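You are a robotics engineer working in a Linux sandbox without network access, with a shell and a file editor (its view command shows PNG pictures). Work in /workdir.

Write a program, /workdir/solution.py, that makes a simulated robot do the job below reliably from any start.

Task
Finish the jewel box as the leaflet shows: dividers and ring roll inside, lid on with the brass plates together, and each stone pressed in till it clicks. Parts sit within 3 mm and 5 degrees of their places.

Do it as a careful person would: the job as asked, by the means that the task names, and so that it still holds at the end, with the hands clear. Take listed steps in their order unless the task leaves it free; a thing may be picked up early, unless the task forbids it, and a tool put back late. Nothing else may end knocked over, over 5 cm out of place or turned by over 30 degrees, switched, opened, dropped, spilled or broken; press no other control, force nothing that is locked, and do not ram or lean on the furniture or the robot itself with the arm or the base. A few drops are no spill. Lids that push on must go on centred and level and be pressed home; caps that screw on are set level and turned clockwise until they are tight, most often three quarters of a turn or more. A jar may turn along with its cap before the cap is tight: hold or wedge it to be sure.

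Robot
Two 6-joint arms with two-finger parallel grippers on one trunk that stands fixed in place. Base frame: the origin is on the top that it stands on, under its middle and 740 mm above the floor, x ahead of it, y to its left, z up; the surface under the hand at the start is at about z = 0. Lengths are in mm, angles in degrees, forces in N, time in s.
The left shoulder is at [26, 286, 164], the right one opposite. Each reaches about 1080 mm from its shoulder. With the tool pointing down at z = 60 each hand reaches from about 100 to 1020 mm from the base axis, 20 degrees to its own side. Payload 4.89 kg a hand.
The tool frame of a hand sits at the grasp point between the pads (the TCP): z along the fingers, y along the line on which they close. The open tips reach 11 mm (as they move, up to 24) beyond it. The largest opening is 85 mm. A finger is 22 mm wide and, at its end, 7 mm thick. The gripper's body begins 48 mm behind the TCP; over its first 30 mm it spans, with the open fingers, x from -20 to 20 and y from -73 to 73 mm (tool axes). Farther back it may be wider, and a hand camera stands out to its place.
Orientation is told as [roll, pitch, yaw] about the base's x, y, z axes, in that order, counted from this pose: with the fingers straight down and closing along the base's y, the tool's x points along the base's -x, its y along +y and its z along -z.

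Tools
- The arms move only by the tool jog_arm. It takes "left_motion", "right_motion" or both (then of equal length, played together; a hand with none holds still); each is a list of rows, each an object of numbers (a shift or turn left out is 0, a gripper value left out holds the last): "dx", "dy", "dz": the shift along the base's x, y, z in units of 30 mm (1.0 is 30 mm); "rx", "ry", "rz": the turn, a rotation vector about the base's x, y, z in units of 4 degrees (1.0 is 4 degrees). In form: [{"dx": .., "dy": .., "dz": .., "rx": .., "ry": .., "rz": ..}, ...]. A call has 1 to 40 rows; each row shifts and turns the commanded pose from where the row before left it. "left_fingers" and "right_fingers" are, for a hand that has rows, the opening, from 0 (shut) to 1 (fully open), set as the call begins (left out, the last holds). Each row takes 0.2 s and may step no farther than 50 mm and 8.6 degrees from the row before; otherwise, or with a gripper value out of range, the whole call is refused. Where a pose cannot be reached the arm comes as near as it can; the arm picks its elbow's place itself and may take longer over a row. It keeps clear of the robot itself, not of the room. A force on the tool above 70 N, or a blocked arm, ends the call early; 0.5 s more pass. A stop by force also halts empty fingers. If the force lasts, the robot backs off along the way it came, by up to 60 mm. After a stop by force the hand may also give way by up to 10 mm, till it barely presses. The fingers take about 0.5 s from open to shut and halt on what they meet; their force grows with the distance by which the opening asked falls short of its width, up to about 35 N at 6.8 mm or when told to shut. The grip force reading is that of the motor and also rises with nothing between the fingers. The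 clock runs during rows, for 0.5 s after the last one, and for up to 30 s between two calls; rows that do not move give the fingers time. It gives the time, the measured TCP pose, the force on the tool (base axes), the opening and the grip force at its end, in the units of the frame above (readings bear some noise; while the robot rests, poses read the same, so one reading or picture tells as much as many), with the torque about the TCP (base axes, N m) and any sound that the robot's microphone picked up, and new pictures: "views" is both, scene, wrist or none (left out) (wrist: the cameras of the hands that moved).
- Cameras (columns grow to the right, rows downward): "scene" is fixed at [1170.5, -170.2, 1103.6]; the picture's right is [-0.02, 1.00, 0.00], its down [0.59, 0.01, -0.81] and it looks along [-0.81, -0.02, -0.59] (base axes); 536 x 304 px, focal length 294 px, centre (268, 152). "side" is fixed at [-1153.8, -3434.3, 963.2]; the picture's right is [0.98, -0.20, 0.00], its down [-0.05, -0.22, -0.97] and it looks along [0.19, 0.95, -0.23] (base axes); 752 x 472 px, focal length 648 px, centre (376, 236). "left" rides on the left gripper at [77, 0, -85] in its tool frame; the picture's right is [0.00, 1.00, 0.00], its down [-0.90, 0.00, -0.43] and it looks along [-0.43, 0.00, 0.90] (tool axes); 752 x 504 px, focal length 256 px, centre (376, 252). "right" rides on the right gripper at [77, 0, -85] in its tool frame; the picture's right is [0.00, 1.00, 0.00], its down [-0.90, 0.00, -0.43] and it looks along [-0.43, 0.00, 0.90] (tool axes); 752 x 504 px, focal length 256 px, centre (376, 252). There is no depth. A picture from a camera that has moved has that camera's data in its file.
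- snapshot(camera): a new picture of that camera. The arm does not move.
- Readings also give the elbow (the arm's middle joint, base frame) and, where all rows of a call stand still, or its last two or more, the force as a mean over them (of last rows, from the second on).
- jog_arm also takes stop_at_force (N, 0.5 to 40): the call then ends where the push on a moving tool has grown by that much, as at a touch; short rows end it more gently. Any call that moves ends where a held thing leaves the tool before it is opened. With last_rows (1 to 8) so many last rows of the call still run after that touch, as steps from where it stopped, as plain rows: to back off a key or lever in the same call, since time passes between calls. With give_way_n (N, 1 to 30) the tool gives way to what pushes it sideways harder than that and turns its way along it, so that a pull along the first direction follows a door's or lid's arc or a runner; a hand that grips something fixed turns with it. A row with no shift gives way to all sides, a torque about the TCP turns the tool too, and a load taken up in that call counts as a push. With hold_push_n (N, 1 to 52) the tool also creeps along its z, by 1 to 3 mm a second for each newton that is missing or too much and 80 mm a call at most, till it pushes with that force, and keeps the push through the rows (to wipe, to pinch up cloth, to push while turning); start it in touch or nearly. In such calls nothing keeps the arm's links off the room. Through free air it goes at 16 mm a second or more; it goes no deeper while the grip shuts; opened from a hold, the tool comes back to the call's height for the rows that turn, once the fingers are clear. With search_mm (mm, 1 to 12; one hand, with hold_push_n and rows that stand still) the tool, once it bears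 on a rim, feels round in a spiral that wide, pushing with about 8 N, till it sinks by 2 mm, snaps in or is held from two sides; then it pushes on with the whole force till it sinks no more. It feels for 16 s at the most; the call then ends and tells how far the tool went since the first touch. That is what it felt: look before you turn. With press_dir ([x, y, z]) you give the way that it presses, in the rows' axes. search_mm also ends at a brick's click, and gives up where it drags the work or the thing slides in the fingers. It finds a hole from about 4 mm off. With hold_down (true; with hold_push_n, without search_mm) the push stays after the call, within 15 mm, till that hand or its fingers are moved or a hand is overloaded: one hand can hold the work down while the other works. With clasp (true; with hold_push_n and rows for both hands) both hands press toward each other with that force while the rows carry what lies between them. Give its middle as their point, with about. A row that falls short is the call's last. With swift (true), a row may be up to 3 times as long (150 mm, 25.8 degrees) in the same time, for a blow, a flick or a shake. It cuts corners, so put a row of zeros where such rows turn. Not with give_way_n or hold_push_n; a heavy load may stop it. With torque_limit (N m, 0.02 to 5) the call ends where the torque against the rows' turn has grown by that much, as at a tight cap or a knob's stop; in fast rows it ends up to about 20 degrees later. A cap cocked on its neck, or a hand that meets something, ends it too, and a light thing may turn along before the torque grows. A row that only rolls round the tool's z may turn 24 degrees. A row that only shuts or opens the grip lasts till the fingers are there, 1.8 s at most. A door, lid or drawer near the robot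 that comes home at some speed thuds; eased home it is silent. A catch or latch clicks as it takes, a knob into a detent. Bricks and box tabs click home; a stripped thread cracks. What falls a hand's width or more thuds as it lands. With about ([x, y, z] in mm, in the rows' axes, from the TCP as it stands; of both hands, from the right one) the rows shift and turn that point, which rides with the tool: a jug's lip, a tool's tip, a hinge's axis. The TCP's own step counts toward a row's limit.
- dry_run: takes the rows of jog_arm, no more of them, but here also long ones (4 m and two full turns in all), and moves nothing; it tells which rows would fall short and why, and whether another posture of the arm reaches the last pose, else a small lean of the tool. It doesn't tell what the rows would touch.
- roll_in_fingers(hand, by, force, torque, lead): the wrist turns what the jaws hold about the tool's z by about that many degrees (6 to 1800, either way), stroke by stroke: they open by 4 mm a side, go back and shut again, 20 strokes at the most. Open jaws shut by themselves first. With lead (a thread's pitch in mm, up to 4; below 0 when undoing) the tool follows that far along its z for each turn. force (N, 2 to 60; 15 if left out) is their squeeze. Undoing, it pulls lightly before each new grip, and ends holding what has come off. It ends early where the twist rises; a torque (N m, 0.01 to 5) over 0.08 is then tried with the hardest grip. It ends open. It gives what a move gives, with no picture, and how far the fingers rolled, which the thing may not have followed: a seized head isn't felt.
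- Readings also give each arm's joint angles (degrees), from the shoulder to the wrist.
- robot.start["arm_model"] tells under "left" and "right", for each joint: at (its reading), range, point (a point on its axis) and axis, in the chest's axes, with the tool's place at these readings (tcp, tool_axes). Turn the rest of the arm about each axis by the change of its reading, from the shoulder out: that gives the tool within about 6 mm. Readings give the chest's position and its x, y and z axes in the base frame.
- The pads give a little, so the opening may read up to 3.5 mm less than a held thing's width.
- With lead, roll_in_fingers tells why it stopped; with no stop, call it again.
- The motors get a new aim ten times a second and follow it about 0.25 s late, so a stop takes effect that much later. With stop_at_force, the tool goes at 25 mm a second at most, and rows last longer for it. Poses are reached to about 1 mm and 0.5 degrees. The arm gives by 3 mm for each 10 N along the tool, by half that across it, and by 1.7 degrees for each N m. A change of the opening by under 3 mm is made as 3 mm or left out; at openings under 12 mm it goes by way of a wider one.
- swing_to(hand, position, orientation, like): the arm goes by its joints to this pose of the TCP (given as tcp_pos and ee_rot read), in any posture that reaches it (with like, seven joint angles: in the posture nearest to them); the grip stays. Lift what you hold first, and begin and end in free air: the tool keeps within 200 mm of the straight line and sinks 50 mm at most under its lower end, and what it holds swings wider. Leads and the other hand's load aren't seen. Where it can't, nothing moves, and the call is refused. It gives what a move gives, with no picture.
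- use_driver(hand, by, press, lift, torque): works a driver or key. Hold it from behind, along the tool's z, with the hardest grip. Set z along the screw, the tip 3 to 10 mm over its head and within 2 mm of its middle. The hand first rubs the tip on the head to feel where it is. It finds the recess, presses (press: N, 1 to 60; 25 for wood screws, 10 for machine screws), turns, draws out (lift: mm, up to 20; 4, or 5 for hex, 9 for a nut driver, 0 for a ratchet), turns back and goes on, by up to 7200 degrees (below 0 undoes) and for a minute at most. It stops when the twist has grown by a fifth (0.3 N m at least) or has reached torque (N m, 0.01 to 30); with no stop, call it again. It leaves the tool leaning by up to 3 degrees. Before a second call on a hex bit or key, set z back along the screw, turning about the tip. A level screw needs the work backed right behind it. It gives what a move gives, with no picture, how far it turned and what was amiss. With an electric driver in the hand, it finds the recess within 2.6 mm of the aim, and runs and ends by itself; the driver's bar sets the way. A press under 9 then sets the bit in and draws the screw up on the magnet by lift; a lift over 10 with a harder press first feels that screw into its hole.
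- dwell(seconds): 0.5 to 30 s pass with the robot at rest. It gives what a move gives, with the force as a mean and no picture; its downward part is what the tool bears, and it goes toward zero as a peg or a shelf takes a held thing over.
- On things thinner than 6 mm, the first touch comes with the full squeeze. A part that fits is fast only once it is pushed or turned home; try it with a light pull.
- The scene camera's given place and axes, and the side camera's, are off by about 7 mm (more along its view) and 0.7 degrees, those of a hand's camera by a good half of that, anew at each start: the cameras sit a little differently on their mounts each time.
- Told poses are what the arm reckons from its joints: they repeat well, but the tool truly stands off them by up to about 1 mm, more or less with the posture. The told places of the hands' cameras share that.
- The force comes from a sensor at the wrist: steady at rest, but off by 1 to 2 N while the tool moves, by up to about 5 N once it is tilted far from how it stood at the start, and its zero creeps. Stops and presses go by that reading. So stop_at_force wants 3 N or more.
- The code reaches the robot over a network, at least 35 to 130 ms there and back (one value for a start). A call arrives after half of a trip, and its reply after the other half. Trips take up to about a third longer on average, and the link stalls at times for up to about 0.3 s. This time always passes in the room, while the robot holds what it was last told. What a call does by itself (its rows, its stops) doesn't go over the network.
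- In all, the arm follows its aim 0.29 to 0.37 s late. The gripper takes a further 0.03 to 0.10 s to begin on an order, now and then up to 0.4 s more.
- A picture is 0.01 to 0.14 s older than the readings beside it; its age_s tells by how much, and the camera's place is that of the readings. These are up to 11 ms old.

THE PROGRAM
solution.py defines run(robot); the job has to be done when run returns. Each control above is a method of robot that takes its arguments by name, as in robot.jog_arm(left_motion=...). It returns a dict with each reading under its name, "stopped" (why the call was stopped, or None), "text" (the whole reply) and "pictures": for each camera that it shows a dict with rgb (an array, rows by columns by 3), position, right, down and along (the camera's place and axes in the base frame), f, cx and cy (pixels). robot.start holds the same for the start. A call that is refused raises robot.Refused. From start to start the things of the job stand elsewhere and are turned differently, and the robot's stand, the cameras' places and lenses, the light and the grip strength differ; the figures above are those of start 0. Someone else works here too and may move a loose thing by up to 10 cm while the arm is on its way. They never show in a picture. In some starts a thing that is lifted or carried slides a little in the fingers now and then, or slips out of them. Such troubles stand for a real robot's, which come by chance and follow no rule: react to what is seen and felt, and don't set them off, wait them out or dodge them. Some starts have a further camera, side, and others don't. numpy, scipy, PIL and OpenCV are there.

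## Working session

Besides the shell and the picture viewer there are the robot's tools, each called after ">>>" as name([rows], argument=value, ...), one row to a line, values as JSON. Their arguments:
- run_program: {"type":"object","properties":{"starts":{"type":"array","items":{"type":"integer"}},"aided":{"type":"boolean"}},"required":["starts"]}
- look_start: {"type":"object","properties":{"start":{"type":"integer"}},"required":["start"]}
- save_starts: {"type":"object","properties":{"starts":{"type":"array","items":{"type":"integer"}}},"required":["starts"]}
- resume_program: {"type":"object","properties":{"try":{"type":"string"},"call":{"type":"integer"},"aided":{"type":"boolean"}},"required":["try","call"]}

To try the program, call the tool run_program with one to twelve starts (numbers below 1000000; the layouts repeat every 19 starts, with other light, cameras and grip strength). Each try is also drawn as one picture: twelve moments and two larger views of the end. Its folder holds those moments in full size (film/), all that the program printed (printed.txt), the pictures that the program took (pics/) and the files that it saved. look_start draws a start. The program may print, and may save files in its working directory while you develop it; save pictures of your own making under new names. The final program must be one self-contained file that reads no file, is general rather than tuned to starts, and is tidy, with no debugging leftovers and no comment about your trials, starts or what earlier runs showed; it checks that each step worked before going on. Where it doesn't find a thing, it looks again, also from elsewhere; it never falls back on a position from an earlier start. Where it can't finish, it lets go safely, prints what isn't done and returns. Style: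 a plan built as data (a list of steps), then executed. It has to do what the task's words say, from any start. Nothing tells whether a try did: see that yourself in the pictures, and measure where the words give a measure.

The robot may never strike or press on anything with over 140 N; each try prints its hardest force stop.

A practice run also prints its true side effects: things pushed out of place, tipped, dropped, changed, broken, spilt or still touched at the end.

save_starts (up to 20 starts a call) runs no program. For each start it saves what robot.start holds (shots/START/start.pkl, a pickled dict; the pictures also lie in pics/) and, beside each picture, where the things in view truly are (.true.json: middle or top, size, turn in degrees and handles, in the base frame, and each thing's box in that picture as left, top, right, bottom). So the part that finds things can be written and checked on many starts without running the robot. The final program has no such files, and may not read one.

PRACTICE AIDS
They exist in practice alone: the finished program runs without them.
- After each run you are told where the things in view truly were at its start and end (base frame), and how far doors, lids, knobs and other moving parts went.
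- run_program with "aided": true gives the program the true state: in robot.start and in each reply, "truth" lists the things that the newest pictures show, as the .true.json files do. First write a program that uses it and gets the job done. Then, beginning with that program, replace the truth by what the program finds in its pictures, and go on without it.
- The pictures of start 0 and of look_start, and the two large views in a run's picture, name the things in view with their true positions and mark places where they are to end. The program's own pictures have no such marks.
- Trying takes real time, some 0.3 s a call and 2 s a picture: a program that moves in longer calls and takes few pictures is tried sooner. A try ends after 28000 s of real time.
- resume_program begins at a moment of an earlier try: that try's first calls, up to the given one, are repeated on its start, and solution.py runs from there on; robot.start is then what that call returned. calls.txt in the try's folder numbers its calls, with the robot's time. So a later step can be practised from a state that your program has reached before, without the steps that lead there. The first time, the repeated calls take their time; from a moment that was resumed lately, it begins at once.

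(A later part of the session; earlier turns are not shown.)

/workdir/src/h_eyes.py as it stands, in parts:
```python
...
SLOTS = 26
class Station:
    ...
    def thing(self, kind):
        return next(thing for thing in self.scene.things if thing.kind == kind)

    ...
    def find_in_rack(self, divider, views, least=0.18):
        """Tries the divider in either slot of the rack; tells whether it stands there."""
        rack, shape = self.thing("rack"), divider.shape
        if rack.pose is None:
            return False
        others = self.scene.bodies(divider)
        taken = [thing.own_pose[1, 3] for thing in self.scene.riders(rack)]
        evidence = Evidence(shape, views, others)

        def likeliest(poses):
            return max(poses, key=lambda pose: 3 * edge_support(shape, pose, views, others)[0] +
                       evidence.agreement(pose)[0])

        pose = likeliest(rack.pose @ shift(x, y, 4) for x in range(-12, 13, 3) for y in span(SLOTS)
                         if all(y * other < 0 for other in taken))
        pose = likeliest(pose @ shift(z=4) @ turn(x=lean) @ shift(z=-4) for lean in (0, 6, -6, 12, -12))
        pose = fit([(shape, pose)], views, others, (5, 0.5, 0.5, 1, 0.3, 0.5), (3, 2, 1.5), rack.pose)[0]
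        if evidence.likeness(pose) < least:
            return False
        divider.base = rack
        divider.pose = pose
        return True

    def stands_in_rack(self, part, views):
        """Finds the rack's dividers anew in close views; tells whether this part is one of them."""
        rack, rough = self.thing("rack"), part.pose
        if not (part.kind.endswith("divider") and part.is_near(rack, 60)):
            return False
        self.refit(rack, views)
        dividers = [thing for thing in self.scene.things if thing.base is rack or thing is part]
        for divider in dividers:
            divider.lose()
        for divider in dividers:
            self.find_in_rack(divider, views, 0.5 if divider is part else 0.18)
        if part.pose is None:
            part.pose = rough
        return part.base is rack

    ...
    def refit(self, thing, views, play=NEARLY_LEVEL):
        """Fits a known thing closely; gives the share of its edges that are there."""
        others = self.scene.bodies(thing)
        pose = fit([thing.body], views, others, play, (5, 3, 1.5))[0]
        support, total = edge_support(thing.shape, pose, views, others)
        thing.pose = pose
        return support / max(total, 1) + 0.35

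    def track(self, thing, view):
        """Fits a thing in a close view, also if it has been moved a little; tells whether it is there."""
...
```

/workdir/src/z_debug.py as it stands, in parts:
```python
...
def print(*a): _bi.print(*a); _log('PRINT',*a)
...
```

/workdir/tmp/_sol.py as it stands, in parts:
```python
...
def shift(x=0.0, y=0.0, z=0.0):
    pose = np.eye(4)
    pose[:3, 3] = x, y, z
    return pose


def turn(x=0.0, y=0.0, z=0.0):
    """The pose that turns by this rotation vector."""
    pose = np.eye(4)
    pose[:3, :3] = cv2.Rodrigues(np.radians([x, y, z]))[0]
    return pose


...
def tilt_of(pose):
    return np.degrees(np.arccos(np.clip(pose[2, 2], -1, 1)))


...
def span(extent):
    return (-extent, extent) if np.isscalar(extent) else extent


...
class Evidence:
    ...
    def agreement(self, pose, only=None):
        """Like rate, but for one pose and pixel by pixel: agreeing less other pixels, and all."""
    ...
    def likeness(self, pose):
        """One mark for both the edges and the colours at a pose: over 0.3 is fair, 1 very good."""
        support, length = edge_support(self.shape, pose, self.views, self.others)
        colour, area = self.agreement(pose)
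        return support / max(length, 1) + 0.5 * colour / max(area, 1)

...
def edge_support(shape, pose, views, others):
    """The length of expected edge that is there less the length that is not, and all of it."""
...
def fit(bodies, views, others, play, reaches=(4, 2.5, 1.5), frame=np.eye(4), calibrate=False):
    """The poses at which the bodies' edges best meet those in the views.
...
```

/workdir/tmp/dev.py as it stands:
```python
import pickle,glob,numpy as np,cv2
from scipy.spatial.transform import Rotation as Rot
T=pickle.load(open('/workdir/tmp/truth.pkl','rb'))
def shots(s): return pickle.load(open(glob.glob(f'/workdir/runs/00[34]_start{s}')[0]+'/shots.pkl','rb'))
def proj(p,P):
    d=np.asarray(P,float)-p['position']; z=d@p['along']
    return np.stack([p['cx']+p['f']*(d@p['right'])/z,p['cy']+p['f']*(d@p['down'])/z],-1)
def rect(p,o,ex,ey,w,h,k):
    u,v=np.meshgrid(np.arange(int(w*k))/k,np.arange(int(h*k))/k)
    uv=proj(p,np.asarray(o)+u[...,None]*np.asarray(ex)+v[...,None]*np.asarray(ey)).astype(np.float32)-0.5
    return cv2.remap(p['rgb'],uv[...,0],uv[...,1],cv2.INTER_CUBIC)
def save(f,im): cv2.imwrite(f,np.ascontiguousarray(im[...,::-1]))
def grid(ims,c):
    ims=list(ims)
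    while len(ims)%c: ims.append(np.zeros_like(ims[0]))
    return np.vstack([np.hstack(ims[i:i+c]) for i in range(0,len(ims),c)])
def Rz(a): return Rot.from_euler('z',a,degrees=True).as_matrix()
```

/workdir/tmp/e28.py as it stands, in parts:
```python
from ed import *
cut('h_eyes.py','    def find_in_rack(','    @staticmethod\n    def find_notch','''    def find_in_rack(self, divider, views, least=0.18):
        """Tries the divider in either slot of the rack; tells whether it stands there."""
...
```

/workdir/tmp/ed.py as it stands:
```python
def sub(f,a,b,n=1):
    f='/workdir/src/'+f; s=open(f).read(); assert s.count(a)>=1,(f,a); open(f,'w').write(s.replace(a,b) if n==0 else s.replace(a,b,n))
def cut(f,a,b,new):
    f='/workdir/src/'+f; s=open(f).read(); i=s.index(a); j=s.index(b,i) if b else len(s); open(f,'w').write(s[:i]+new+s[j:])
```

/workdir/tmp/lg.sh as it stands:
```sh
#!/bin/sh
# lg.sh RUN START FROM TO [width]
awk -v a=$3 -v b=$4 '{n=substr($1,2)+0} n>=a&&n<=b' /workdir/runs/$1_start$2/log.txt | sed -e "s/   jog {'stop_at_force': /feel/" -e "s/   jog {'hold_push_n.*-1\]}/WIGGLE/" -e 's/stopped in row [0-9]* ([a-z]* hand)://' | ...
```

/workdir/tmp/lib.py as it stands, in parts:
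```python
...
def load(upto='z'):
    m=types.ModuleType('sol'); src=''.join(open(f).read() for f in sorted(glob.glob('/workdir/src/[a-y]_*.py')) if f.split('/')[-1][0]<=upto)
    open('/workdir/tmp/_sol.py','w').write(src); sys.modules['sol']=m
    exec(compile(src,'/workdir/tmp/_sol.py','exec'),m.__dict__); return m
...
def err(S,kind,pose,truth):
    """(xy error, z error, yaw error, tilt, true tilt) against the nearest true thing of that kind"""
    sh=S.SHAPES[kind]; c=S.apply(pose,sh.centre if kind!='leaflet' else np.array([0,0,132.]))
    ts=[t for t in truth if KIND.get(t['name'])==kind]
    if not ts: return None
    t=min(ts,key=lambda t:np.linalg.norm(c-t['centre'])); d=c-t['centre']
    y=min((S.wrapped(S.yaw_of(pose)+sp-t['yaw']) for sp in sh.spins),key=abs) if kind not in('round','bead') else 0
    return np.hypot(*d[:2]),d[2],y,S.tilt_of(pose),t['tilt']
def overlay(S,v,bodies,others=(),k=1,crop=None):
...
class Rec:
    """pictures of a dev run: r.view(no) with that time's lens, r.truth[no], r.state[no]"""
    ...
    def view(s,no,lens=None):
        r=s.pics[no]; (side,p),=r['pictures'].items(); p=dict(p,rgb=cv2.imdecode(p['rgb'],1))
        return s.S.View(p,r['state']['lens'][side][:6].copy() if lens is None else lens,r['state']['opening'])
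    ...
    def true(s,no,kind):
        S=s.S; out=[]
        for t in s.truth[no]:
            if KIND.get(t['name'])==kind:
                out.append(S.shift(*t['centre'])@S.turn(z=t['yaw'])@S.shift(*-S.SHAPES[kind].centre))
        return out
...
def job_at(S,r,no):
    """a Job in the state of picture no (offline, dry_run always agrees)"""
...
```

```bash
cd /workdir; cat src/i_*.py; cat tmp/t_stand.py tmp/lib.py
```

```text
# ---------------------------------------------------------------- the job

Step = namedtuple("Step", "kind base seat entry")    # entry: height over the seat at which it goes in
PLAN = [
    Step("short divider", "box", shift(CROSSING, 0, FLOOR) @ turn(z=90), RIM - FLOOR),
    Step("long divider", "box", shift(0, 0, FLOOR), RIM - FLOOR),
    Step("ring roll", "box", shift(26.5, 25, FLOOR), RIM - FLOOR),
    Step("lid", "box", shift(0, 0, LID_FOOT), RIM - LID_FOOT),
    *[Step(kind, "lid", shift(x, y, LID_TOP), 4.5) for kind, cups in CUPS.items() for x, y in cups],
]
ATTEMPTS = 30


class Job(Station):
    """Carries out the steps of the plan."""

    def __init__(self, robot):
        super().__init__(robot)
        self.setbacks = (Trouble, robot.Refused)
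        self.seated = []
        self.doubts = 0      # how often the present part has seemed to slide
        self.fumbles = 0     # how many grips at it have failed in a row

    def seat_of(self, step):
        base = self.thing(step.base)
        if base.pose is None:
            raise Trouble(f"the {base.name} is not where it was")
        return base.pose @ step.seat

    def part_for(self, step):
        """The loose part of the step's kind that is nearest to its seat; looks for it if need be."""
        for surveys_left in (2, 1, 0):
            parts = [thing for thing in self.scene.things if thing.kind == step.kind and
                     thing not in self.seated and thing.pose is not None]
            if parts and self.thing(step.base).pose is not None:
                return min(parts, key=lambda part: norm(part.centre - self.seat_of(step)[:3, 3]))
            if surveys_left:
                self.survey()
        raise Trouble(f"the {step.kind} or the {step.base} is not to be seen")

    def moves(self, arm, part, step):
        terrain = self.terrain(part)
        return moves_for(arm, part, self.seat_of(step), free_spots(part, self.arms, terrain), terrain)

    def choose_arm(self, part, step, shunned):
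        def cost(arm):
            move = next(self.moves(arm, part, step), None)
            return (move.cost if move else 1500) + 70 * (arm is not self.arm) + 500 * shunned.count(arm)

        self.use(min(self.arms, key=cost))
        if not self.arm.calibrated:
            self.calibrate()

    def choose_move(self, part, step):
        """The best move that the robot says it can make, and the way to its start."""
        arm, terrain = self.arm, self.terrain()
        for _ in self.starts():
            ways = {}
            for move in self.moves(arm, part, step):
                grasp, put = part.pose @ move.grip.tool, move.goal @ move.grip.tool
                if grasp.tobytes() not in ways:
                    way = arm.route(self.above(part, move), terrain, opening=move.opening)
                    ways[grasp.tobytes()] = way if way is not None and arm.reaches([*way, grasp]) else None
                way = ways[grasp.tobytes()]
                if way is None:
                    continue
                carry = arm.route(shift(z=50) @ put, terrain, way[-1], move.grip.width)
                if carry is not None and arm.reaches([*way[::4], *carry[::4], carry[-1], put]):
                    return move, way
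        raise OutOfReach(f"the {part.name} is out of reach")

    @staticmethod
    def above(part, move):
        return part.pose @ move.grip.tool @ shift(z=-(22 + part.shape.size[2]))

    def pick(self, part, move, way, views):
        arm = self.arm
        arm.follow(way, fingers=move.opening)
        before = part.pose
        view = self.look()
        play = 3, 3, 0.01 if abs(before[2, :3]).max() > 0.9998 else 0.5, 0.2, 0.2, 3
        if (part.pose is None or mismatch(part.shape, part.pose, before)[0] > 3 or
                self.refit(part, [view] + views[:1], play) < 0.2):
            raise Trouble(f"the {part.name} has moved")
        grasp = part.pose @ move.grip.tool
        arm.aim(self.above(part, move), (1, 1, 3))
        self.fumbles += 1
        if arm.feel(grasp, 8, 5):
            arm.draw_back(40)
            raise Trouble(f"the fingers met something at the {part.name}")
        flat = np.ptp(apply(part.pose, part.shape.points)[:, 2]) < 13
        if flat and self.terrain(part).gap(apply(grasp, hand_shape(round(move.grip.width)).points)) < 3:
            arm.feel(shift(z=-7) @ grasp, 3, 1)     # the tips must be right down to get hold of it
        else:
            arm.aim(grasp, (1, 1, 0.7))
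        off = (inv(arm.pose) @ grasp)[:3, 3]
        arm.set_fingers(0)
        if abs(arm.opening - move.grip.width) > 3:
            arm.set_fingers(move.opening)
            arm.draw_back(40)
            self.scene.doubt(part)
            raise Trouble(f"the fingers missed the {part.name}")
        self.fumbles = 0
        part.ride_on(None)
        part.taken_from.append(part.pose)
        arm.load, arm.hold = part, shift(off[0], 0, off[2]) @ inv(move.grip.tool)
        arm.rise(18)

    def has_slid(self, view):
        """Whether the held part shows elsewhere in the fingers than where it was gripped."""
        arm, part = self.arm, self.arm.load
        shape, others, swivels = part.shape, self.scene.bodies(part), part.kind == "lid"
        evidence, play = Evidence(shape, [view], others), (2, 0.3, 0.01, 0.01, 0.01, 4 if swivels else 0.1)

        def trial(slide):
            pose = fit([(shape, view.tool @ slide @ arm.hold)], [view], others, play, frame=view.tool)[0]
            return evidence.likeness(pose), inv(view.tool) @ pose

        slides = [shift(x) for x in (0, 3, -3, 6, -6)] + [turn(z=yaw) for yaw in (5, -5)] * swivels
        _, hold = max(map(trial, slides), key=lambda trial: trial[0])
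        return not alike(hold @ shift(*shape.centre), arm.hold @ shift(*shape.centre), 2, 1.5)

    def set_down(self):
        """Sets the held part down on a bare spot: upright if the grip allows, else facing a new way."""
        arm, part, terrain = self.arm, self.arm.load, self.terrain()
        spin, tools = arm.posture(arm.pose[None]).spin, []

        def cost(option):
            pose = option[1] @ arm.hold
            repeats = sum(alike(pose, earlier, np.inf, 80) for earlier in part.taken_from)
            return option[0] + 100 * repeats * (tilt_of(pose) > 45)

        for _, variants in ways_to_lie(part.shape, free_spots(part, self.arms, terrain)):
            options = [option for goals in variants
                       for option in put_options(arm, goals @ inv(arm.hold), arm.opening, spin, terrain)]
            tools += [tool for _, tool in sorted(options, key=cost)[:12]]
        goal = shift(z=-28) @ self.travel(*(shift(z=28) @ tool for tool in tools))
        arm.feel(shift(z=-6) @ goal, 4, 2)
        if (arm.pose - goal)[2, 3] > 2:      # one end has come down first
            arm.feel(shift(z=-4) @ goal, 14, 2)
        arm.release(arm.opening + 10)
        arm.draw_back(45)

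    def line_up(self, step, tool_at):
        """Brings the held part just over its seat, as seen from there."""
        arm, base = self.arm, self.thing(step.base)
        height = max(step.entry + 14, 32)
        for _ in range(4):
            tool = tool_at(height)
            spots = [tool]
            if step.kind == "lid":     # the lid would hide the box
                back = 135 - apply(inv(tool) @ base.pose, base.shape.points)[:, 0].max()
                spots = [tool @ shift(-back, aside) for aside in (0, 110, -110)] + spots
            self.travel(*spots)
            view = self.look()
            if self.doubts < 3 and self.has_slid(view):
                self.doubts += 1
                raise Trouble(f"the {arm.load.name} has slid in the fingers")
            if not self.track(base, view):
                self.look_for(base)
            elif norm((tool_at(height) - tool)[:3, 3]) < 8:
                if step.kind == "lid":
                    self.travel(tool_at(height))
                return arm.aim(tool_at(step.entry + 7))
        raise Trouble(f"the {base.name} is not seen clearly")

    def lower(self, step, tool_at):
        """Lowers the held part into its seat and presses it; tells whether to let go of it there."""
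        arm, stone = self.arm, step.kind in CUPS

        def sunk():
            return (arm.pose - tool_at(0))[2, 3] < min(0.65 * step.entry, 8)

        if step.kind == "ring roll":
            return not arm.feel(release_pose(step.kind, tool_at(0), arm.opening, self.terrain()), 5, 2)
        for wiggled in (False, True, True):
            if wiggled:
                arm.wiggle(5 if stone else 1)
            if not arm.feel(placed(arm.pose, [*arm.pose[:2, 3], tool_at(-7)[2, 3]]), 5, 2):
                return False
            if stone and (sunk() or wiggled):
                arm.press(18, 28)
            elif step.kind == "lid" and sunk():
                arm.press(18)
            if arm.clicked or sunk():
                return True
        return stone

    def seat(self, step, part, move):
        arm = self.arm
        spin = inv(self.seat_of(step)) @ move.goal
        spin = turn(z=min(part.shape.spins, key=lambda angle: abs(wrapped(angle - yaw_of(spin)))))

        def tool_at(height):
            return shift(z=height) @ self.seat_of(step) @ spin @ inv(arm.hold)

        for _ in range(2):
            self.line_up(step, tool_at)
            went_in = self.lower(step, tool_at)
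            if went_in:
                arm.release(arm.opening + 9)
                part.pose = self.seat_of(step) @ spin
            arm.rise((tool_at(step.entry + 30) - arm.pose)[2, 3])
            if went_in:
                return
        raise Trouble(f"the {part.name} does not go in")

    def lid_sits(self, lid):
        """Looks whether the lid lies level and fully down; from then on the box goes with it."""
        box, views = self.thing("box"), []
        lid.pose = box.pose @ shift(z=LID_FOOT)
        for slant in (12, 45):
            views.append(self.look_at(lid, slant, views))
        if lid.pose is None:
            return False
        lid.pose = fit([lid.body], views, self.scene.bodies(lid, box), LEVEL, (18, 12, 8, 5))[0]
        quality = self.refit(lid, views, FREE)
        if quality < 0.4 or tilt_of(lid.pose) > 1.6 or abs(lid.pose[2, 3] - LID_FOOT) > 2:
            return False
        lid.pose, lid.level = shift(*lid.pose[:2, 3], LID_FOOT) @ turn(z=yaw_of(lid.pose)), LID_FOOT
        box.base, box.own_pose, box.missing = lid, shift(z=-LID_FOOT), False
        return True

    def sits(self, step, part):
        """Looks whether the part sits where it belongs."""
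        base = self.thing(step.base)
        if step.kind == "lid":
            return self.lid_sits(part)
        part.pose = placed(part.pose, [*part.pose[:2, 3], self.seat_of(step)[2, 3]])
        part.ride_on(base)
        view = self.look_at(part, 12)
        if not self.track(base, view):
            raise Trouble(f"the {base.name} is not where it was")
        if self.refit(part, [view], (5, 5, 1, 1, 1, 5)) > 0.3:
            distance, angle = mismatch(part.shape, part.pose, self.seat_of(step))
            if distance < 2.6 and angle < (8 if step.kind in CUPS else 4.5):
                return True
        part.ride_on(None)
        return False

    def poise_over(self, part):
        """Brings the shut fingers just over the middle of a part."""
        arm, terrain = self.arm, self.terrain()
        top = shift(*part.centre[:2], terrain.under(part.centre, 11) + tip_reach(0) + 6)
        tools = np.array([top @ turn(z=yaw) @ DOWN for yaw in range(0, 360, 30)])
        spins = arm.posture(np.array([arm.pose, *tools])).spin
        costs = strain(arm, tools, 0, terrain) + abs(spins[1:] - spins[0]) / 20
        arm.set_fingers(0)
        arm.aim(self.travel(*tools[np.argsort(costs)]))

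    def click_in(self, stone):
        """Presses on a stone in its cup."""
        self.poise_over(stone)
        self.arm.press(22, 32, 40)
        self.arm.draw_back(30)

    def drag(self, part):
        """Bears lightly on a part that is hemmed in, and draws it to where there is more room."""
        arm, terrain, skin = self.arm, self.terrain(part), apply(part.pose, part.shape.skin[0])

        def crowding(way):
            return sum(weight * np.maximum(terrain.under(points, margin) - points[:, 2], 0).mean()
                       for points, margin, weight in ((skin + way / 2, 0, 5), (skin + way, 0, 5),
                                                      (skin + way, 12, 1)))

        way = min((np.r_[distance * direction, 0] for distance in (8, 12, 18) for direction in ellipse(1, 1)),
                  key=crowding)
        self.poise_over(part)
        if arm.feel(shift(z=-22) @ arm.pose, 3, 2):
            arm.jog(rows_of(paced(np.array([arm.pose, shift(*way) @ arm.pose]), 1.5, 2)),
                    hold_push_n=3, press_dir=[0, 0, -1])
        arm.draw_back(40)

    def is_home(self, step, part):
        """Makes sure of a part that is at its seat: by sight, and a stone by its click."""
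        if not self.arm.clicked:
            if not self.sits(step, part):
                return False
            if step.kind not in CUPS:
                return True
            self.click_in(part)
        if self.arm.clicked:
            part.base, part.own_pose = self.thing(step.base), step.seat
        return self.arm.clicked

    def attempt(self, step, shunned):
        """Brings the step's part to its seat, or a stage nearer; gives the part once it is home."""
        for thing in self.scene.things:
            if thing.missing and thing.pose is None:
                self.look_for(thing)
        if self.arm.load:
            self.set_down()
        part = self.part_for(step)
        if not self.arm.clicked:
            self.choose_arm(part, step, shunned)
            views = self.inspect(part)
            seat = placed(self.seat_of(step), [*self.seat_of(step)[:2, 3], part.pose[2, 3]])
            if np.less(mismatch(part.shape, part.pose, seat), (3, 10)).all() and self.is_home(step, part):
                return part
            if self.fumbles > 2 or not any(next(self.moves(arm, part, step), None) for arm in self.arms):
                self.fumbles = 0
                return self.drag(part)
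            move, way = self.choose_move(part, step)
            self.pick(part, move, way, views)
            if not move.final:
                return self.set_down()
            self.seat(step, part, move)
        return part if self.is_home(step, part) else None

    def perform(self, step):
        """Tries a step till it has worked; tells whether it has."""
        shunned, self.doubts, self.fumbles = [], 0, 0
        for arm in self.arms:
            arm.clicked = False
        for _ in range(ATTEMPTS):
            try:
                part = self.attempt(step, shunned)
            except self.setbacks as trouble:
                print(f"{step.kind}: {trouble}")
                if isinstance(trouble, OutOfReach):
                    shunned.append(self.arm)
            else:
                if part:
                    self.seated.append(part)
                    return True
        return False

    def withdraw(self):
        """Sets down whatever is still held and takes the hand away from the work."""
        arm = self.arm
        try:
            if arm.load:
                self.set_down()
        except self.setbacks:
            if arm.load:
                arm.feel(shift(z=-arm.pose[2, 3]) @ arm.pose, 5)
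                arm.release(arm.opening + 10)
        try:
            arm.swing(20 * arm.sign)
        except self.setbacks as trouble:
            print("Withdrawing:", trouble)


def run(robot):
    job, not_done = Job(robot), []
    for step in PLAN:
        blocked = any(earlier.base == "box" for earlier in not_done)
        if blocked or not job.perform(step):
            not_done.append(step)
    job.withdraw()
    print("Not done: " + ", ".join(step.kind for step in not_done) if not_done else "The box is finished.")
"""stands_in_rack on every recorded close view of a divider near the rack"""
from lib import *
import os,re
S=load()
for d in sorted(glob.glob('/workdir/runs/02[678]_start*'))[int(sys.argv[1])::2]:
    name=os.path.basename(d)
    if not os.path.exists(d+'/rec.pkl'): continue
    log=open(d+'/log.txt').read(); r=Rec(S,(int(name[:3]),int(name.split('start')[1]))); out=[]; done=set()
    for m in re.finditer(r' p(\d+) t\d+\] (settle|find_in_rack) (\w+ divider) v([12])',log):
        no,kind,nv=int(m[1]),m[3],int(m[4])
        if no<9 or (no,kind) in done or len(done)>14 or (no==9 and kind[0]=='l'): continue
        j=job_at(S,r,no); vs=[r.view(n) for n in range(no-nv+1,no+1)]; p=j.thing(kind); rack=j.thing('rack')
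        if not p.is_near(rack,60): continue
        done.add((no,kind)); j.track(rack,vs[0]); L=[]; f=S.Evidence.likeness
        def spy(s,pose): v=f(s,pose); s.shape is p.shape and L.append(v); return v
        if p.pose is None: out.append(f'p{no}:racklost'); continue
        S.Evidence.likeness=spy; ok=j.stands_in_rack(p,vs); S.Evidence.likeness=f
        if ok and nv==2 and kind[0]=='l': j.find_notch(p,vs[-1])
        e=err(S,kind,p.pose,r.truth[no])
        if e is None: continue
        out.append(f"p{no}{kind[0]}:{L[0]:.2f}"+(f"in({e[0]:.0f},z{e[1]:.0f},T{e[3]:.0f}/{e[4]}{'F'*int(abs(e[2])>90 and nv==2)})" if ok else f"out(T{e[4]})"))
    print(name[1:],*out,flush=True)
import sys,glob,pickle,types,time
import numpy as np, cv2
from dev import T,shots,save,grid
def load(upto='z'):
    m=types.ModuleType('sol'); src=''.join(open(f).read() for f in sorted(glob.glob('/workdir/src/[a-y]_*.py')) if f.split('/')[-1][0]<=upto)
    open('/workdir/tmp/_sol.py','w').write(src); sys.modules['sol']=m
    exec(compile(src,'/workdir/tmp/_sol.py','exec'),m.__dict__); return m
KIND={'jewel box':'box','jewel box lid':'lid','divider rack':'rack','stone board':'board','oval stone':'oval','round stone':'round','square stone':'square','leaflet':'leaflet','ring roll':'ring roll','short divider':'short divider','long divider':'long divider'}
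PAL=np.array([(200,200,200),(120,120,200),(255,255,255),(40,40,40),(150,90,40),(255,0,90),(255,255,0),(255,200,150),(190,60,255),(0,255,255),(255,130,0),(255,0,0),(0,0,255),(120,200,255)],np.float32)
def classmap(v): 
    s=v.shares/255; return (s@PAL+(1-s.sum(2))[...,None]*[0,160,0]).clip(0,255).astype(np.uint8)
KIND.update({'scrap tray':'tray','cracked bead':'bead'})
def err(S,kind,pose,truth):
    """(xy error, z error, yaw error, tilt, true tilt) against the nearest true thing of that kind"""
    sh=S.SHAPES[kind]; c=S.apply(pose,sh.centre if kind!='leaflet' else np.array([0,0,132.]))
    ts=[t for t in truth if KIND.get(t['name'])==kind]
    if not ts: return None
    t=min(ts,key=lambda t:np.linalg.norm(c-t['centre'])); d=c-t['centre']
    y=min((S.wrapped(S.yaw_of(pose)+sp-t['yaw']) for sp in sh.spins),key=abs) if kind not in('round','bead') else 0
    return np.hypot(*d[:2]),d[2],y,S.tilt_of(pose),t['tilt']
def overlay(S,v,bodies,others=(),k=1,crop=None):
    im=cv2.resize(v.rgb,None,fx=k,fy=k,interpolation=cv2.INTER_CUBIC)
    for i,(sh,p) in enumerate(bodies):
        e=S.expected_edges(v,sh,p,list(bodies[:i])+list(bodies[i+1:])+list(others))
        for u in e.pixels: cv2.circle(im,tuple(np.rint((u+.5)*k-.5).astype(int).tolist()),0 if k<3 else 1,(0,255,0),-1)
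    if crop:
        u=np.clip(v.project(S.apply(bodies[0][1],bodies[0][0].centre)),crop,v.size-crop).astype(int)
        im=im[(u[1]-crop)*k:(u[1]+crop)*k,(u[0]-crop)*k:(u[0]+crop)*k]
    return im
class Rec:
    """pictures of a dev run: r.view(no) with that time's lens, r.truth[no], r.state[no]"""
    def __init__(s,S,run):
        d=glob.glob(f'/workdir/runs/{run}*')[0] if isinstance(run,str) else glob.glob(f'/workdir/runs/{run[0]:03d}_start{run[1]}')[0]
        s.S=S; s.start,s.rec=pickle.load(open(d+'/rec.pkl','rb')); s.pics={r['no']:r for n,kw,r in s.rec if isinstance(r,dict) and 'no' in r}
        s.truth={k:r.get('truth',[]) for k,r in s.pics.items()}; s.state={k:r['state'] for k,r in s.pics.items()}
    def view(s,no,lens=None):
        r=s.pics[no]; (side,p),=r['pictures'].items(); p=dict(p,rgb=cv2.imdecode(p['rgb'],1))
        return s.S.View(p,r['state']['lens'][side][:6].copy() if lens is None else lens,r['state']['opening'])
    def scene(s,no):
        st=s.state[no]; th=[s.S.Thing(k) for k,_,_ in st['things']]
        for t,(k,p,b) in zip(th,st['things']): t.own_pose=p; t.base=None if b is None else th[b]
        return s.S.Scene(th)
    def true(s,no,kind):
        S=s.S; out=[]
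        for t in s.truth[no]:
            if KIND.get(t['name'])==kind:
                out.append(S.shift(*t['centre'])@S.turn(z=t['yaw'])@S.shift(*-S.SHAPES[kind].centre))
        return out
class Fake:
    class Refused(Exception): pass
    def __init__(s,start): s.start=start
    def dry_run(s,**k): return {'text':''}
def job_at(S,r,no):
    """a Job in the state of picture no (offline, dry_run always agrees)"""
    j=S.Job(Fake(r.start)); st=r.state[no]; j.scene=r.scene(no)
    for t in j.scene.things:
        if t.kind=='lid' and t.base is None and any(o.base is t for o in j.scene.things): t.level=S.LID_FOOT
    for n,kw,rep in r.rec:
        if rep is r.pics[no]: break
        if isinstance(rep,dict) and 'left_tcp_pos' in rep:
            for a in j.arms: a.read(rep)
    for a in j.arms: a.lens[:]=st['lens'][a.side]; a.calibrated=bool(a.lens.any())
    j.arm=next(a for a in j.arms if a.side==st['side'])
    if st['load'] is not None: j.arm.load=j.scene.things[st['load']]; j.arm.hold=st['hold']
    return j
def insp(S,o):
    """views, scene and part of a recorded inspection"""
    vs=[]
    for pics,st in o['pics']:
        (side,p),=pics.items(); vs.append(S.View(dict(p,rgb=cv2.imdecode(p['rgb'],1)),st['lens'][side].copy(),st['opening']))
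    th=[S.Thing(k) for k,_,_ in st['things']]
    for t,(k,p,b) in zip(th,st['things']): t.own_pose=p; t.base=None if b is None else th[b]
    part=min([t for t in th if t.kind==o['kind'] and t.pose is not None],key=lambda t:np.linalg.norm(t.centre-o['c']))
    return vs,S.Scene(th),part
```

```bash
cd /workdir/tmp; cat ed.py; cat > e29.py <<'EOF'
from ed import *
cut('h_eyes.py','        def likeliest(poses):','        if evidence.likeness(pose) < least:','''        def merit(pose):
            return 3 * edge_support(shape, pose, views, others)[0] + evidence.agreement(pose)[0]

        def fitted(lean):
            pose = upright @ shift(z=4) @ turn(x=lean) @ shift(z=-4)
            return fit([(shape, pose)], views, others, (5, 0.5, 0.5, 1, 0.3, 0.5), (3, 2, 1.5), rack.pose)[0]

        upright = max((rack.pose @ shift(x, y, 4) for x in range(-12, 13, 3) for y in span(SLOTS)
                       if all(y * other < 0 for other in taken)), key=merit)
        pose = fitted(0)
        if evidence.likeness(pose) < 0.6:
            pose = max([pose, *map(fitted, (6, -6, 12, -12))],
                       key=lambda pose: evidence.likeness(pose) - tilt_of(pose) / 100)
''')
EOF
python e29.py; sed -n '/def find_in_rack/,/def stands_in_rack/p' ../src/h_eyes.py
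sed -i 's/out.append(f"p{no}{kind\[0\]}:{L\[0\]:.2f}"/out.append(f"p{no}{kind[0]}:{(L[-1] if L else -9):.2f}"/' t_stand.py
(OMP_NUM_THREADS=1 timeout 560 python t_stand.py 0 > o0.txt 2>&1 & OMP_NUM_THREADS=1 timeout 560 python t_stand.py 1 > o1.txt 2>&1; wait); cat o0.txt o1.txt
```

```text
def sub(f,a,b,n=1):
    f='/workdir/src/'+f; s=open(f).read(); assert s.count(a)>=1,(f,a); open(f,'w').write(s.replace(a,b) if n==0 else s.replace(a,b,n))
def cut(f,a,b,new):
    f='/workdir/src/'+f; s=open(f).read(); i=s.index(a); j=s.index(b,i) if b else len(s); open(f,'w').write(s[:i]+new+s[j:])
    def find_in_rack(self, divider, views, least=0.18):
        """Tries the divider in either slot of the rack; tells whether it stands there."""
        rack, shape = self.thing("rack"), divider.shape
        if rack.pose is None:
            return False
        others = self.scene.bodies(divider)
        taken = [thing.own_pose[1, 3] for thing in self.scene.riders(rack)]
        evidence = Evidence(shape, views, others)

        def merit(pose):
            return 3 * edge_support(shape, pose, views, others)[0] + evidence.agreement(pose)[0]

        def fitted(lean):
            pose = upright @ shift(z=4) @ turn(x=lean) @ shift(z=-4)
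            return fit([(shape, pose)], views, others, (5, 0.5, 0.5, 1, 0.3, 0.5), (3, 2, 1.5), rack.pose)[0]

        upright = max((rack.pose @ shift(x, y, 4) for x in range(-12, 13, 3) for y in span(SLOTS)
                       if all(y * other < 0 for other in taken)), key=merit)
        pose = fitted(0)
        if evidence.likeness(pose) < 0.6:
            pose = max([pose, *map(fitted, (6, -6, 12, -12))],
                       key=lambda pose: evidence.likeness(pose) - tilt_of(pose) / 100)
        if evidence.likeness(pose) < least:
            return False
        divider.base = rack
        divider.pose = pose
        return True

    def stands_in_rack(self, part, views):
26_start300 p9s:0.91in(2,z-1,T0/0) p13l:1.00in(0,z-0,T0/0) p14l:0.80in(1,z-0,T1/0)
26_start303 p9s:0.99in(1,z-1,T0/0) p13l:0.95in(0,z-0,T0/0) p14l:0.77in(0,z-0,T0/0)
26_start305 p9s:0.95in(0,z-1,T0/0) p13l:0.97in(0,z-0,T0/0) p14l:0.72in(1,z-0,T0/0)
26_start307 p9s:0.93in(1,z-1,T0/0) p13l:0.97in(0,z-0,T0/0) p14l:0.76in(0,z-0,T0/0)
26_start309 p9s:1.01in(1,z-1,T0/0) p13l:1.03in(1,z-0,T0/0) p14l:0.78in(1,z-0,T0/0)
27_start311 p9s:1.01in(0,z-0,T1/0) p13l:1.00in(1,z-0,T0/0) p14l:0.75in(0,z-1,T0/0)
27_start313 p9s:0.91in(0,z-1,T0/0) p13l:0.84in(1,z-0,T0/0) p14l:0.66in(1,z0,T0/0)
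27_start320 p9s:0.99in(1,z-1,T0/0) p13l:1.02in(0,z-0,T0/0) p14l:0.78in(0,z-0,T0/0)
28_start315 p9s:0.97in(1,z-0,T0/0) p12s:-0.08out(T0) p13s:-0.14out(T0) p17l:0.99in(0,z-0,T0/0) p18l:0.79in(0,z-1,T0/0) p21l:-0.28out(T0) p22l:-0.25out(T0)
28_start317 p9s:0.97in(1,z-1,T0/0) p28l:0.11out(T11) p57l:0.68in(0,z-1,T12/11) p71l:0.69in(1,z-1,T11/11) p73l:0.64in(0,z-1,T12/11) p74l:0.59in(1,z1,T8/11) p77l:0.68in(0,z-1,T12/11) p78l:0.62in(1,z0,T9/11) p83l:0.01out(T90) p84l:-0.05out(T90)
28_start321 p9s:1.03in(1,z-1,T0/0) p12s:0.80in(1,z-1,T0/0) p15s:0.98in(1,z-1,T0/0) p16s:0.64in(1,z-0,T0/0) p22l:0.95in(1,z-1,T0/0) p23l:0.70in(1,z-0,T0/0) p26l:0.90in(1,z-0,T0/0) p27l:0.70in(1,z-0,T0/0)
26_start302 p9s:0.96in(1,z-1,T1/0) p13l:1.02in(0,z-0,T0/0) p14l:0.79in(0,z-0,T0/0)
26_start304 p9s:0.93in(1,z-1,T0/0) p13l:0.97in(0,z-0,T0/0) p14l:0.82in(0,z-0,T0/0)
26_start306 p9s:1.04in(1,z-1,T0/0) p16l:1.00in(1,z-0,T0/0) p17l:0.76in(1,z-0,T0/0)
26_start308 p9s:0.96in(0,z-0,T0/0) p13l:0.93in(0,z-0,T0/0) p14l:0.70in(0,z-0,T0/0)
27_start310 p9s:0.99in(1,z-0,T0/0) p13l:1.01in(1,z-0,T0/0) p14l:0.80in(1,z-1,T0/0)
27_start312 p9s:0.87in(1,z-1,T0/0) p13l:0.79in(0,z-0,T0/0) p14l:0.64in(0,z-0,T0/0)
27_start314 p9s:0.95in(1,z-0,T0/0) p13l:0.99in(1,z-0,T0/0) p14l:0.80in(1,z-1,T0/0) p23l:-0.12out(T90) p24l:-0.21out(T90) p37l:-0.25out(T90) p38l:-0.28out(T90) p46l:-0.19out(T90) p47l:-0.29out(T90) p55l:-0.19out(T90) p56l:-0.28out(T90) p66l:-0.22out(T90) p67l:-0.29out(T90) p75l:-0.22out(T90) p76l:-0.27out(T90)
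28_start314 p9s:1.00in(1,z-0,T0/0) p17l:0.99in(0,z-0,T0/0) p18l:0.78in(1,z-0,T0/0) p21l:-0.31out(T0) p22l:-0.20out(T0)
28_start316 p9s:0.99in(1,z-1,T0/0) p12s:1.01in(1,z-1,T0/0) p13s:0.53in(1,z-0,T0/0) p15s:0.93in(3,z-0,T0/0) p16s:0.50in(1,z-0,T0/0) p18s:0.99in(1,z-1,T0/0) p19s:0.53in(1,z-0,T0/0) p21s:1.00in(2,z-1,T0/0) p22s:0.52in(1,z-0,T0/0) p24s:0.93in(3,z-1,T0/0) p25s:0.43out(T0) p27s:0.94in(3,z-1,T0/0) p28s:0.51in(1,z-0,T0/0) p30s:0.94in(3,z-1,T0/0) p31s:0.41out(T0)
28_start318 p9s:0.97in(1,z-0,T0/0) p12s:0.14out(T90) p13s:-0.03out(T90) p16s:-9.00out(T90) p17s:0.14out(T90)
```

```bash
cd /workdir/tmp; python - <<'EOF'
from ed import *
sub('h_eyes.py','0.5 if divider is part else 0.18','0.35 if divider is part else 0.18')
EOF
./lg.sh 028 318 9 22 220 | head -50; cat > t_x.py <<'EOF'
from lib import *
S=load(); r=Rec(S,(28,318)); ims=[]
for no in (12,16,17):
    j=job_at(S,r,no); v=r.view(no); rack=j.thing('rack'); p=j.thing('short divider')
    print(no,'before',np.round(err(S,'rack',rack.pose,r.truth[no]),1), 'refit',round(j.refit(rack,[v]),2),np.round(err(S,'rack',rack.pose,r.truth[no]),1))
    j=job_at(S,r,no); rack=j.thing('rack'); ok=j.track(rack,v); print(ok, None if rack.pose is None else np.round(err(S,'rack',rack.pose,r.truth[no]),1))
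    ims.append(overlay(S,v,[(rack.shape,r.true(no,'rack')[0])],k=2,crop=150))
save('x.png',np.hstack(ims)) if 0 else cv2.imwrite('/workdir/tmp/x.png',np.hstack(ims)[...,::-1])
EOF
OMP_NUM_THREADS=1 python t_x.py
```

```text
[15 p4 t19] settle box v4 [ 0.84 70.98] [356.0, 79.8, 21.0] y75.3 T0.0 ERR [1.0, 4.8, -0.0] y-0.7 trueT0
[15 p4 t19] settle lid v4 [   0.59 1843.94] [431.2, -135.8, 23.0] y-90.9 T0.0 ERR [0.2, 4.2, -0.0] y0.1 trueT0
[15 p4 t19] find tray v4 False None
[15 p4 t19] settle board v4 [0.62  inf] [267.3, -171.3, 3.0] y90.2 T0.0 ERR [1.3, 6.7, -0.0] y0.2 trueT0
[15 p4 t19] settle rack v4 [0.84  inf] [388.7, 254.4, 6.0] y125.9 T0.0 ERR [2.7, 4.4, 0.0] y-0.1 trueT0
[15 p4 t19] find_in_rack long divider v4 True [409.8, 269.5, 17.0] y125.9 T0.6 ERR [2.8, 4.5, -0.0] y179.9 trueT0
[15 p4 t19] find_in_rack short divider v4 True [367.5, 238.9, 16.9] y126.0 T0.1 ERR [2.5, 3.9, -0.1] y0.0 trueT0
12 before [ 0.7 -0.  -0.1  0.   0. ] refit 0.65 [ 1.1 -0.  -0.1  0.   0. ]
True [ 1.1 -0.  -0.1  0.   0. ]
16 before [ 4.7 -0.   0.9  0.   0. ] refit 0.38 [3.5 0.  0.4 0.  0. ]
False None
17 before [ 4.7 -0.   0.9  0.   0. ] refit 0.38 [4.2 0.  0.3 0.  0. ]
True [ 0.6 -0.   0.2  0.   0. ]
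```

View /workdir/tmp/x.png

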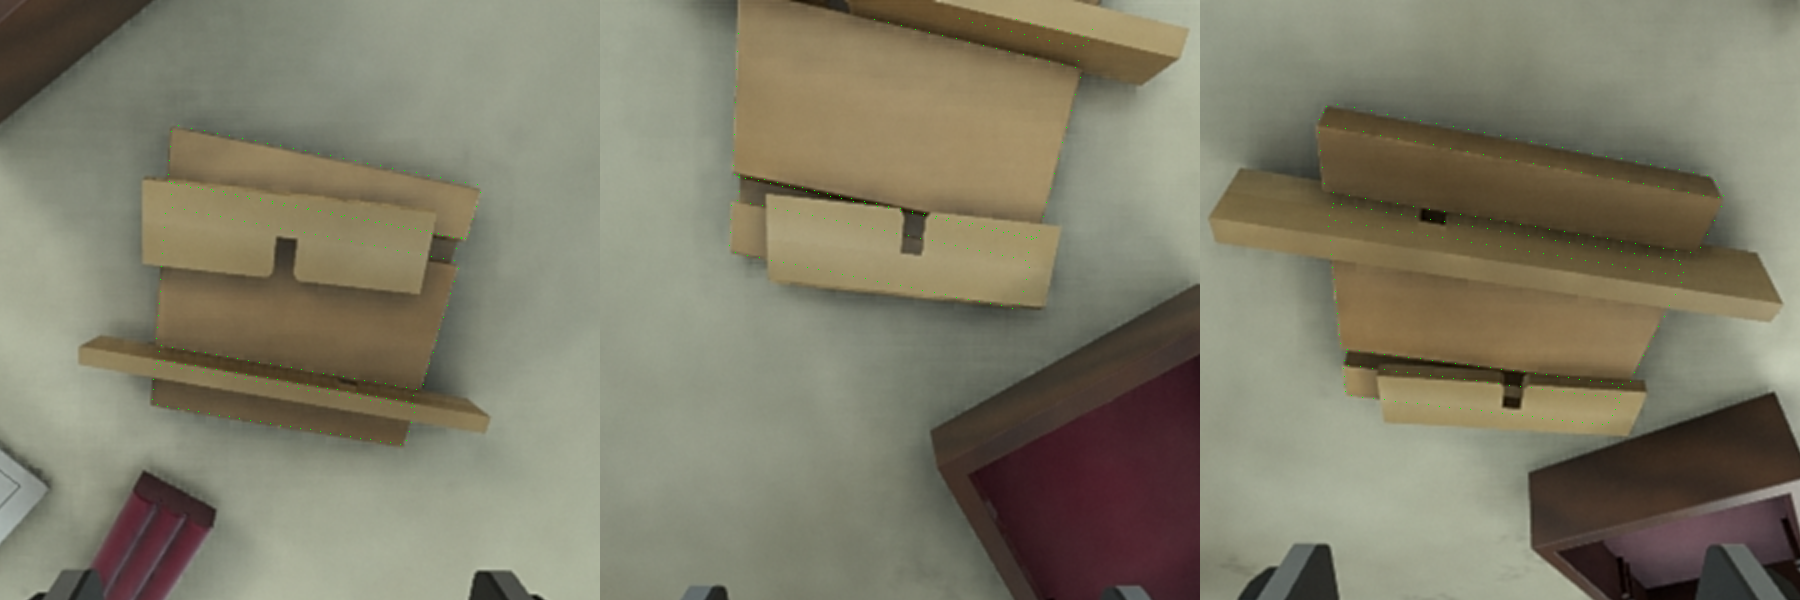

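```bash
cd /workdir/tmp; cat lg.sh; grep -v "find \|dry" ../runs/028_start318/log.txt | sed -n 14,60p | cut -c1-200
```

```text
#!/bin/sh
# lg.sh RUN START FROM TO [width]
awk -v a=$3 -v b=$4 '{n=substr($1,2)+0} n>=a&&n<=b' /workdir/runs/$1_start$2/log.txt | sed -e "s/   jog {'stop_at_force': /feel/" -e "s/   jog {'hold_push_n.*-1\]}/WIGGLE/" -e 's/stopped in row [0-9]* ([a-z]* hand)://' | cut -c1-${5:-160}
[30 p9 t58] refit rack 0.74 [386.7, 249.9, 6.0] y125.9 T0.0 ERR [0.7, -0.1, -0.0] y-0.1 trueT0
[30 p9 t58] find_in_rack long divider v1 True [408.2, 265.1, 16.6] y125.9 T0.3 ERR [1.2, 0.1, -0.4] y179.9 trueT0
[30 p9 t58] find_in_rack short divider v1 True [365.8, 234.6, 16.5] y125.8 T0.1 ERR [0.8, -0.4, -0.5] y-0.2 trueT0
[32 p9 t58] choose_move short divider left cost 3 final True open 24 tooltilt 0
[34 p10 t62] refit short divider 0.83 [365.7, 234.5, 16.5] y126.0 T0.2 ERR [0.7, -0.5, -0.5] y-0.0 trueT0
[39 p10 t71]    jog {'stop_at_force': 8} [365.4, 234.2, 40.3] F [-0.1, 0.0, -0.6] w 24.5   
[43 p10 t75] SABOTAGE short divider [364. 222.  79.] 3 11
[44 p10 t77] PRINT short divider: dropped on purpose
[50 p12 t83] settle short divider v1 [  0.79 475.42] [375.6, 230.7, 15.4] y129.9 T89.5 ERR [0.6, -0.3, 0.4] y-0.1 trueT90
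[53 p13 t86] settle short divider v2 [  0.52 437.37] [375.5, 230.8, 15.0] y-50.2 T90.0 ERR [0.5, -0.2, 0.0] y-0.2 trueT90
[55 p13 t86] choose_move short divider left cost 439 final False open 43 tooltilt 15
[57 p14 t92] refit short divider 0.72 [375.6, 230.6, 15.7] y-50.1 T90.0 ERR [0.6, -0.4, 0.7] y-0.1 trueT90
[59 p14 t96]    jog {'stop_at_force': 8} [380.8, 223.5, 41.7] F [0.3, 0.7, 0.6] w 42.7   
[62 p14 t101] PRINT short divider: the fingers missed the short divider
[68 p16 t108] settle short divider v1 [  0.53 507.22] [361.2, 218.0, 15.0] y129.9 T85.4 ERR [0.2, 0.0, 0.0] y-0.1 trueT90
[71 p17 t110] settle short divider v2 [  0.58 618.95] [361.0, 218.0, 15.0] y-50.2 T90.0 ERR [-0.0, -0.0, -0.0] y-0.2 trueT90
[73 p17 t110] choose_move short divider left cost 435 final False open 43 tooltilt 15
[75 p18 t116] refit short divider 0.77 [361.1, 217.7, 15.7] y-50.1 T90.0 ERR [0.1, -0.3, 0.7] y-0.1 trueT90
[80 p18 t124]    jog {'stop_at_force': 8} [366.5, 211.5, 42.0] F [0.2, 0.5, 0.9] w 43.2   
[87 p18 t135] PRINT short divider: the fingers missed the short divider
[93 p20 t142] settle short divider v1 [  0.8  117.39] [342.0, 202.5, 3.0] y-56.1 T90.0 ERR [3.0, 2.5, -9.0] y-5.1 trueT55
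[96 p21 t145] settle short divider v2 [  0.62 106.48] [339.6, 200.0, 13.4] y129.3 T52.7 ERR [0.6, -0.0, 1.4] y0.3 trueT55
[104 p21 t158]    jog {'stop_at_force': 3} [339.7, 199.2, 45.1] F [0.1, -0.1, 0.9] w 0.0 stopped in row 8 (left hand): TOUCH  
[105 p21 t162]    jog {'hold_push_n': 3, 'press_dir': [0, 0, -1]} [334.5, 217.1, 41.8] F [0.7, -1.1, 2.8] w 0.0   
[106 p21 t163] drag short divider
[109 p22 t166] settle short divider v1 [  0.65 436.62] [334.8, 199.3, 46.5] y119.9 T83.1 ERR [11.8, -5.7, 43.5] y-7.1 trueT90
[112 p23 t169] settle short divider v2 [  0.87 884.25] [323.3, 204.6, 4.0] y-52.7 T88.5 ERR [0.3, -0.4, 1.0] y0.3 trueT90
[114 p23 t169] choose_move short divider left cost 470 final False open 33 tooltilt 15
[116 p24 t174] refit short divider 0.74 [323.3, 204.5, 3.4] y-52.7 T88.5 ERR [0.3, -0.5, 0.4] y0.3 trueT90
[117 p24 t177]    jog {'stop_at_force': 8} [327.1, 198.5, 36.5] F [-0.5, 0.4, 2.3] w 33.1 stopped in row 11 (left hand): TOUCH  
[118 p24 t179] PRINT short divider: the fingers met something at the short divider
[121 p25 t182] settle short divider v1 [  0.88 634.76] [323.1, 204.8, 3.0] y127.2 T90.0 ERR [0.1, -0.2, 0.0] y0.2 trueT90
[124 p26 t185] settle short divider v2 [  0.87 826.94] [323.1, 204.7, 3.0] y-52.7 T90.0 ERR [0.1, -0.3, -0.0] y0.3 trueT90
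[126 p26 t185] choose_move short divider left cost 469 final False open 33 tooltilt 15
[128 p27 t190] refit short divider 0.71 [323.1, 204.6, 3.7] y-52.6 T90.0 ERR [0.1, -0.4, 0.7] y0.4 trueT90
[129 p27 t193]    jog {'stop_at_force': 8} [327.3, 199.0, 37.2] F [0.8, 0.0, 1.6] w 33.6 stopped in row 11 (left hand): TOUCH  
[130 p27 t195] PRINT short divider: the fingers met something at the short divider
[133 p28 t199] settle short divider v1 [  0.87 641.46] [323.0, 204.7, 3.0] y127.3 T90.0 ERR [0.0, -0.3, 0.0] y0.3 trueT90
[136 p29 t202] settle short divider v2 [  0.87 793.44] [323.1, 204.7, 3.0] y-52.7 T90.0 ERR [0.1, -0.3, -0.0] y0.3 trueT90
[138 p29 t202] choose_move short divider left cost 469 final False open 33 tooltilt 15
[140 p30 t206] refit short divider 0.68 [323.2, 204.6, 3.7] y-52.7 T90.0 ERR [0.2, -0.4, 0.7] y0.3 trueT90
[141 p30 t210]    jog {'stop_at_force': 8} [327.4, 198.3, 37.2] F [0.8, -0.1, 2.0] w 33.1 stopped in row 11 (left hand): TOUCH  
[142 p30 t211] PRINT short divider: the fingers met something at the short divider
[145 p31 t215] settle short divider v1 [  0.87 662.55] [323.4, 205.1, -0.5] y127.4 T85.2 ERR [0.4, 0.1, -3.5] y0.4 trueT90
[148 p32 t218] settle short divider v2 [  0.87 785.14] [323.2, 204.7, 2.5] y127.3 T90.0 ERR [0.2, -0.3, -0.5] y0.3 trueT90
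[150 p32 t218] choose_move short divider left cost 464 final False open 33 tooltilt 15
[152 p33 t223] refit short divider 0.69 [323.1, 204.5, 3.6] y127.3 T90.0 ERR [0.1, -0.5, 0.6] y0.3 trueT90
```

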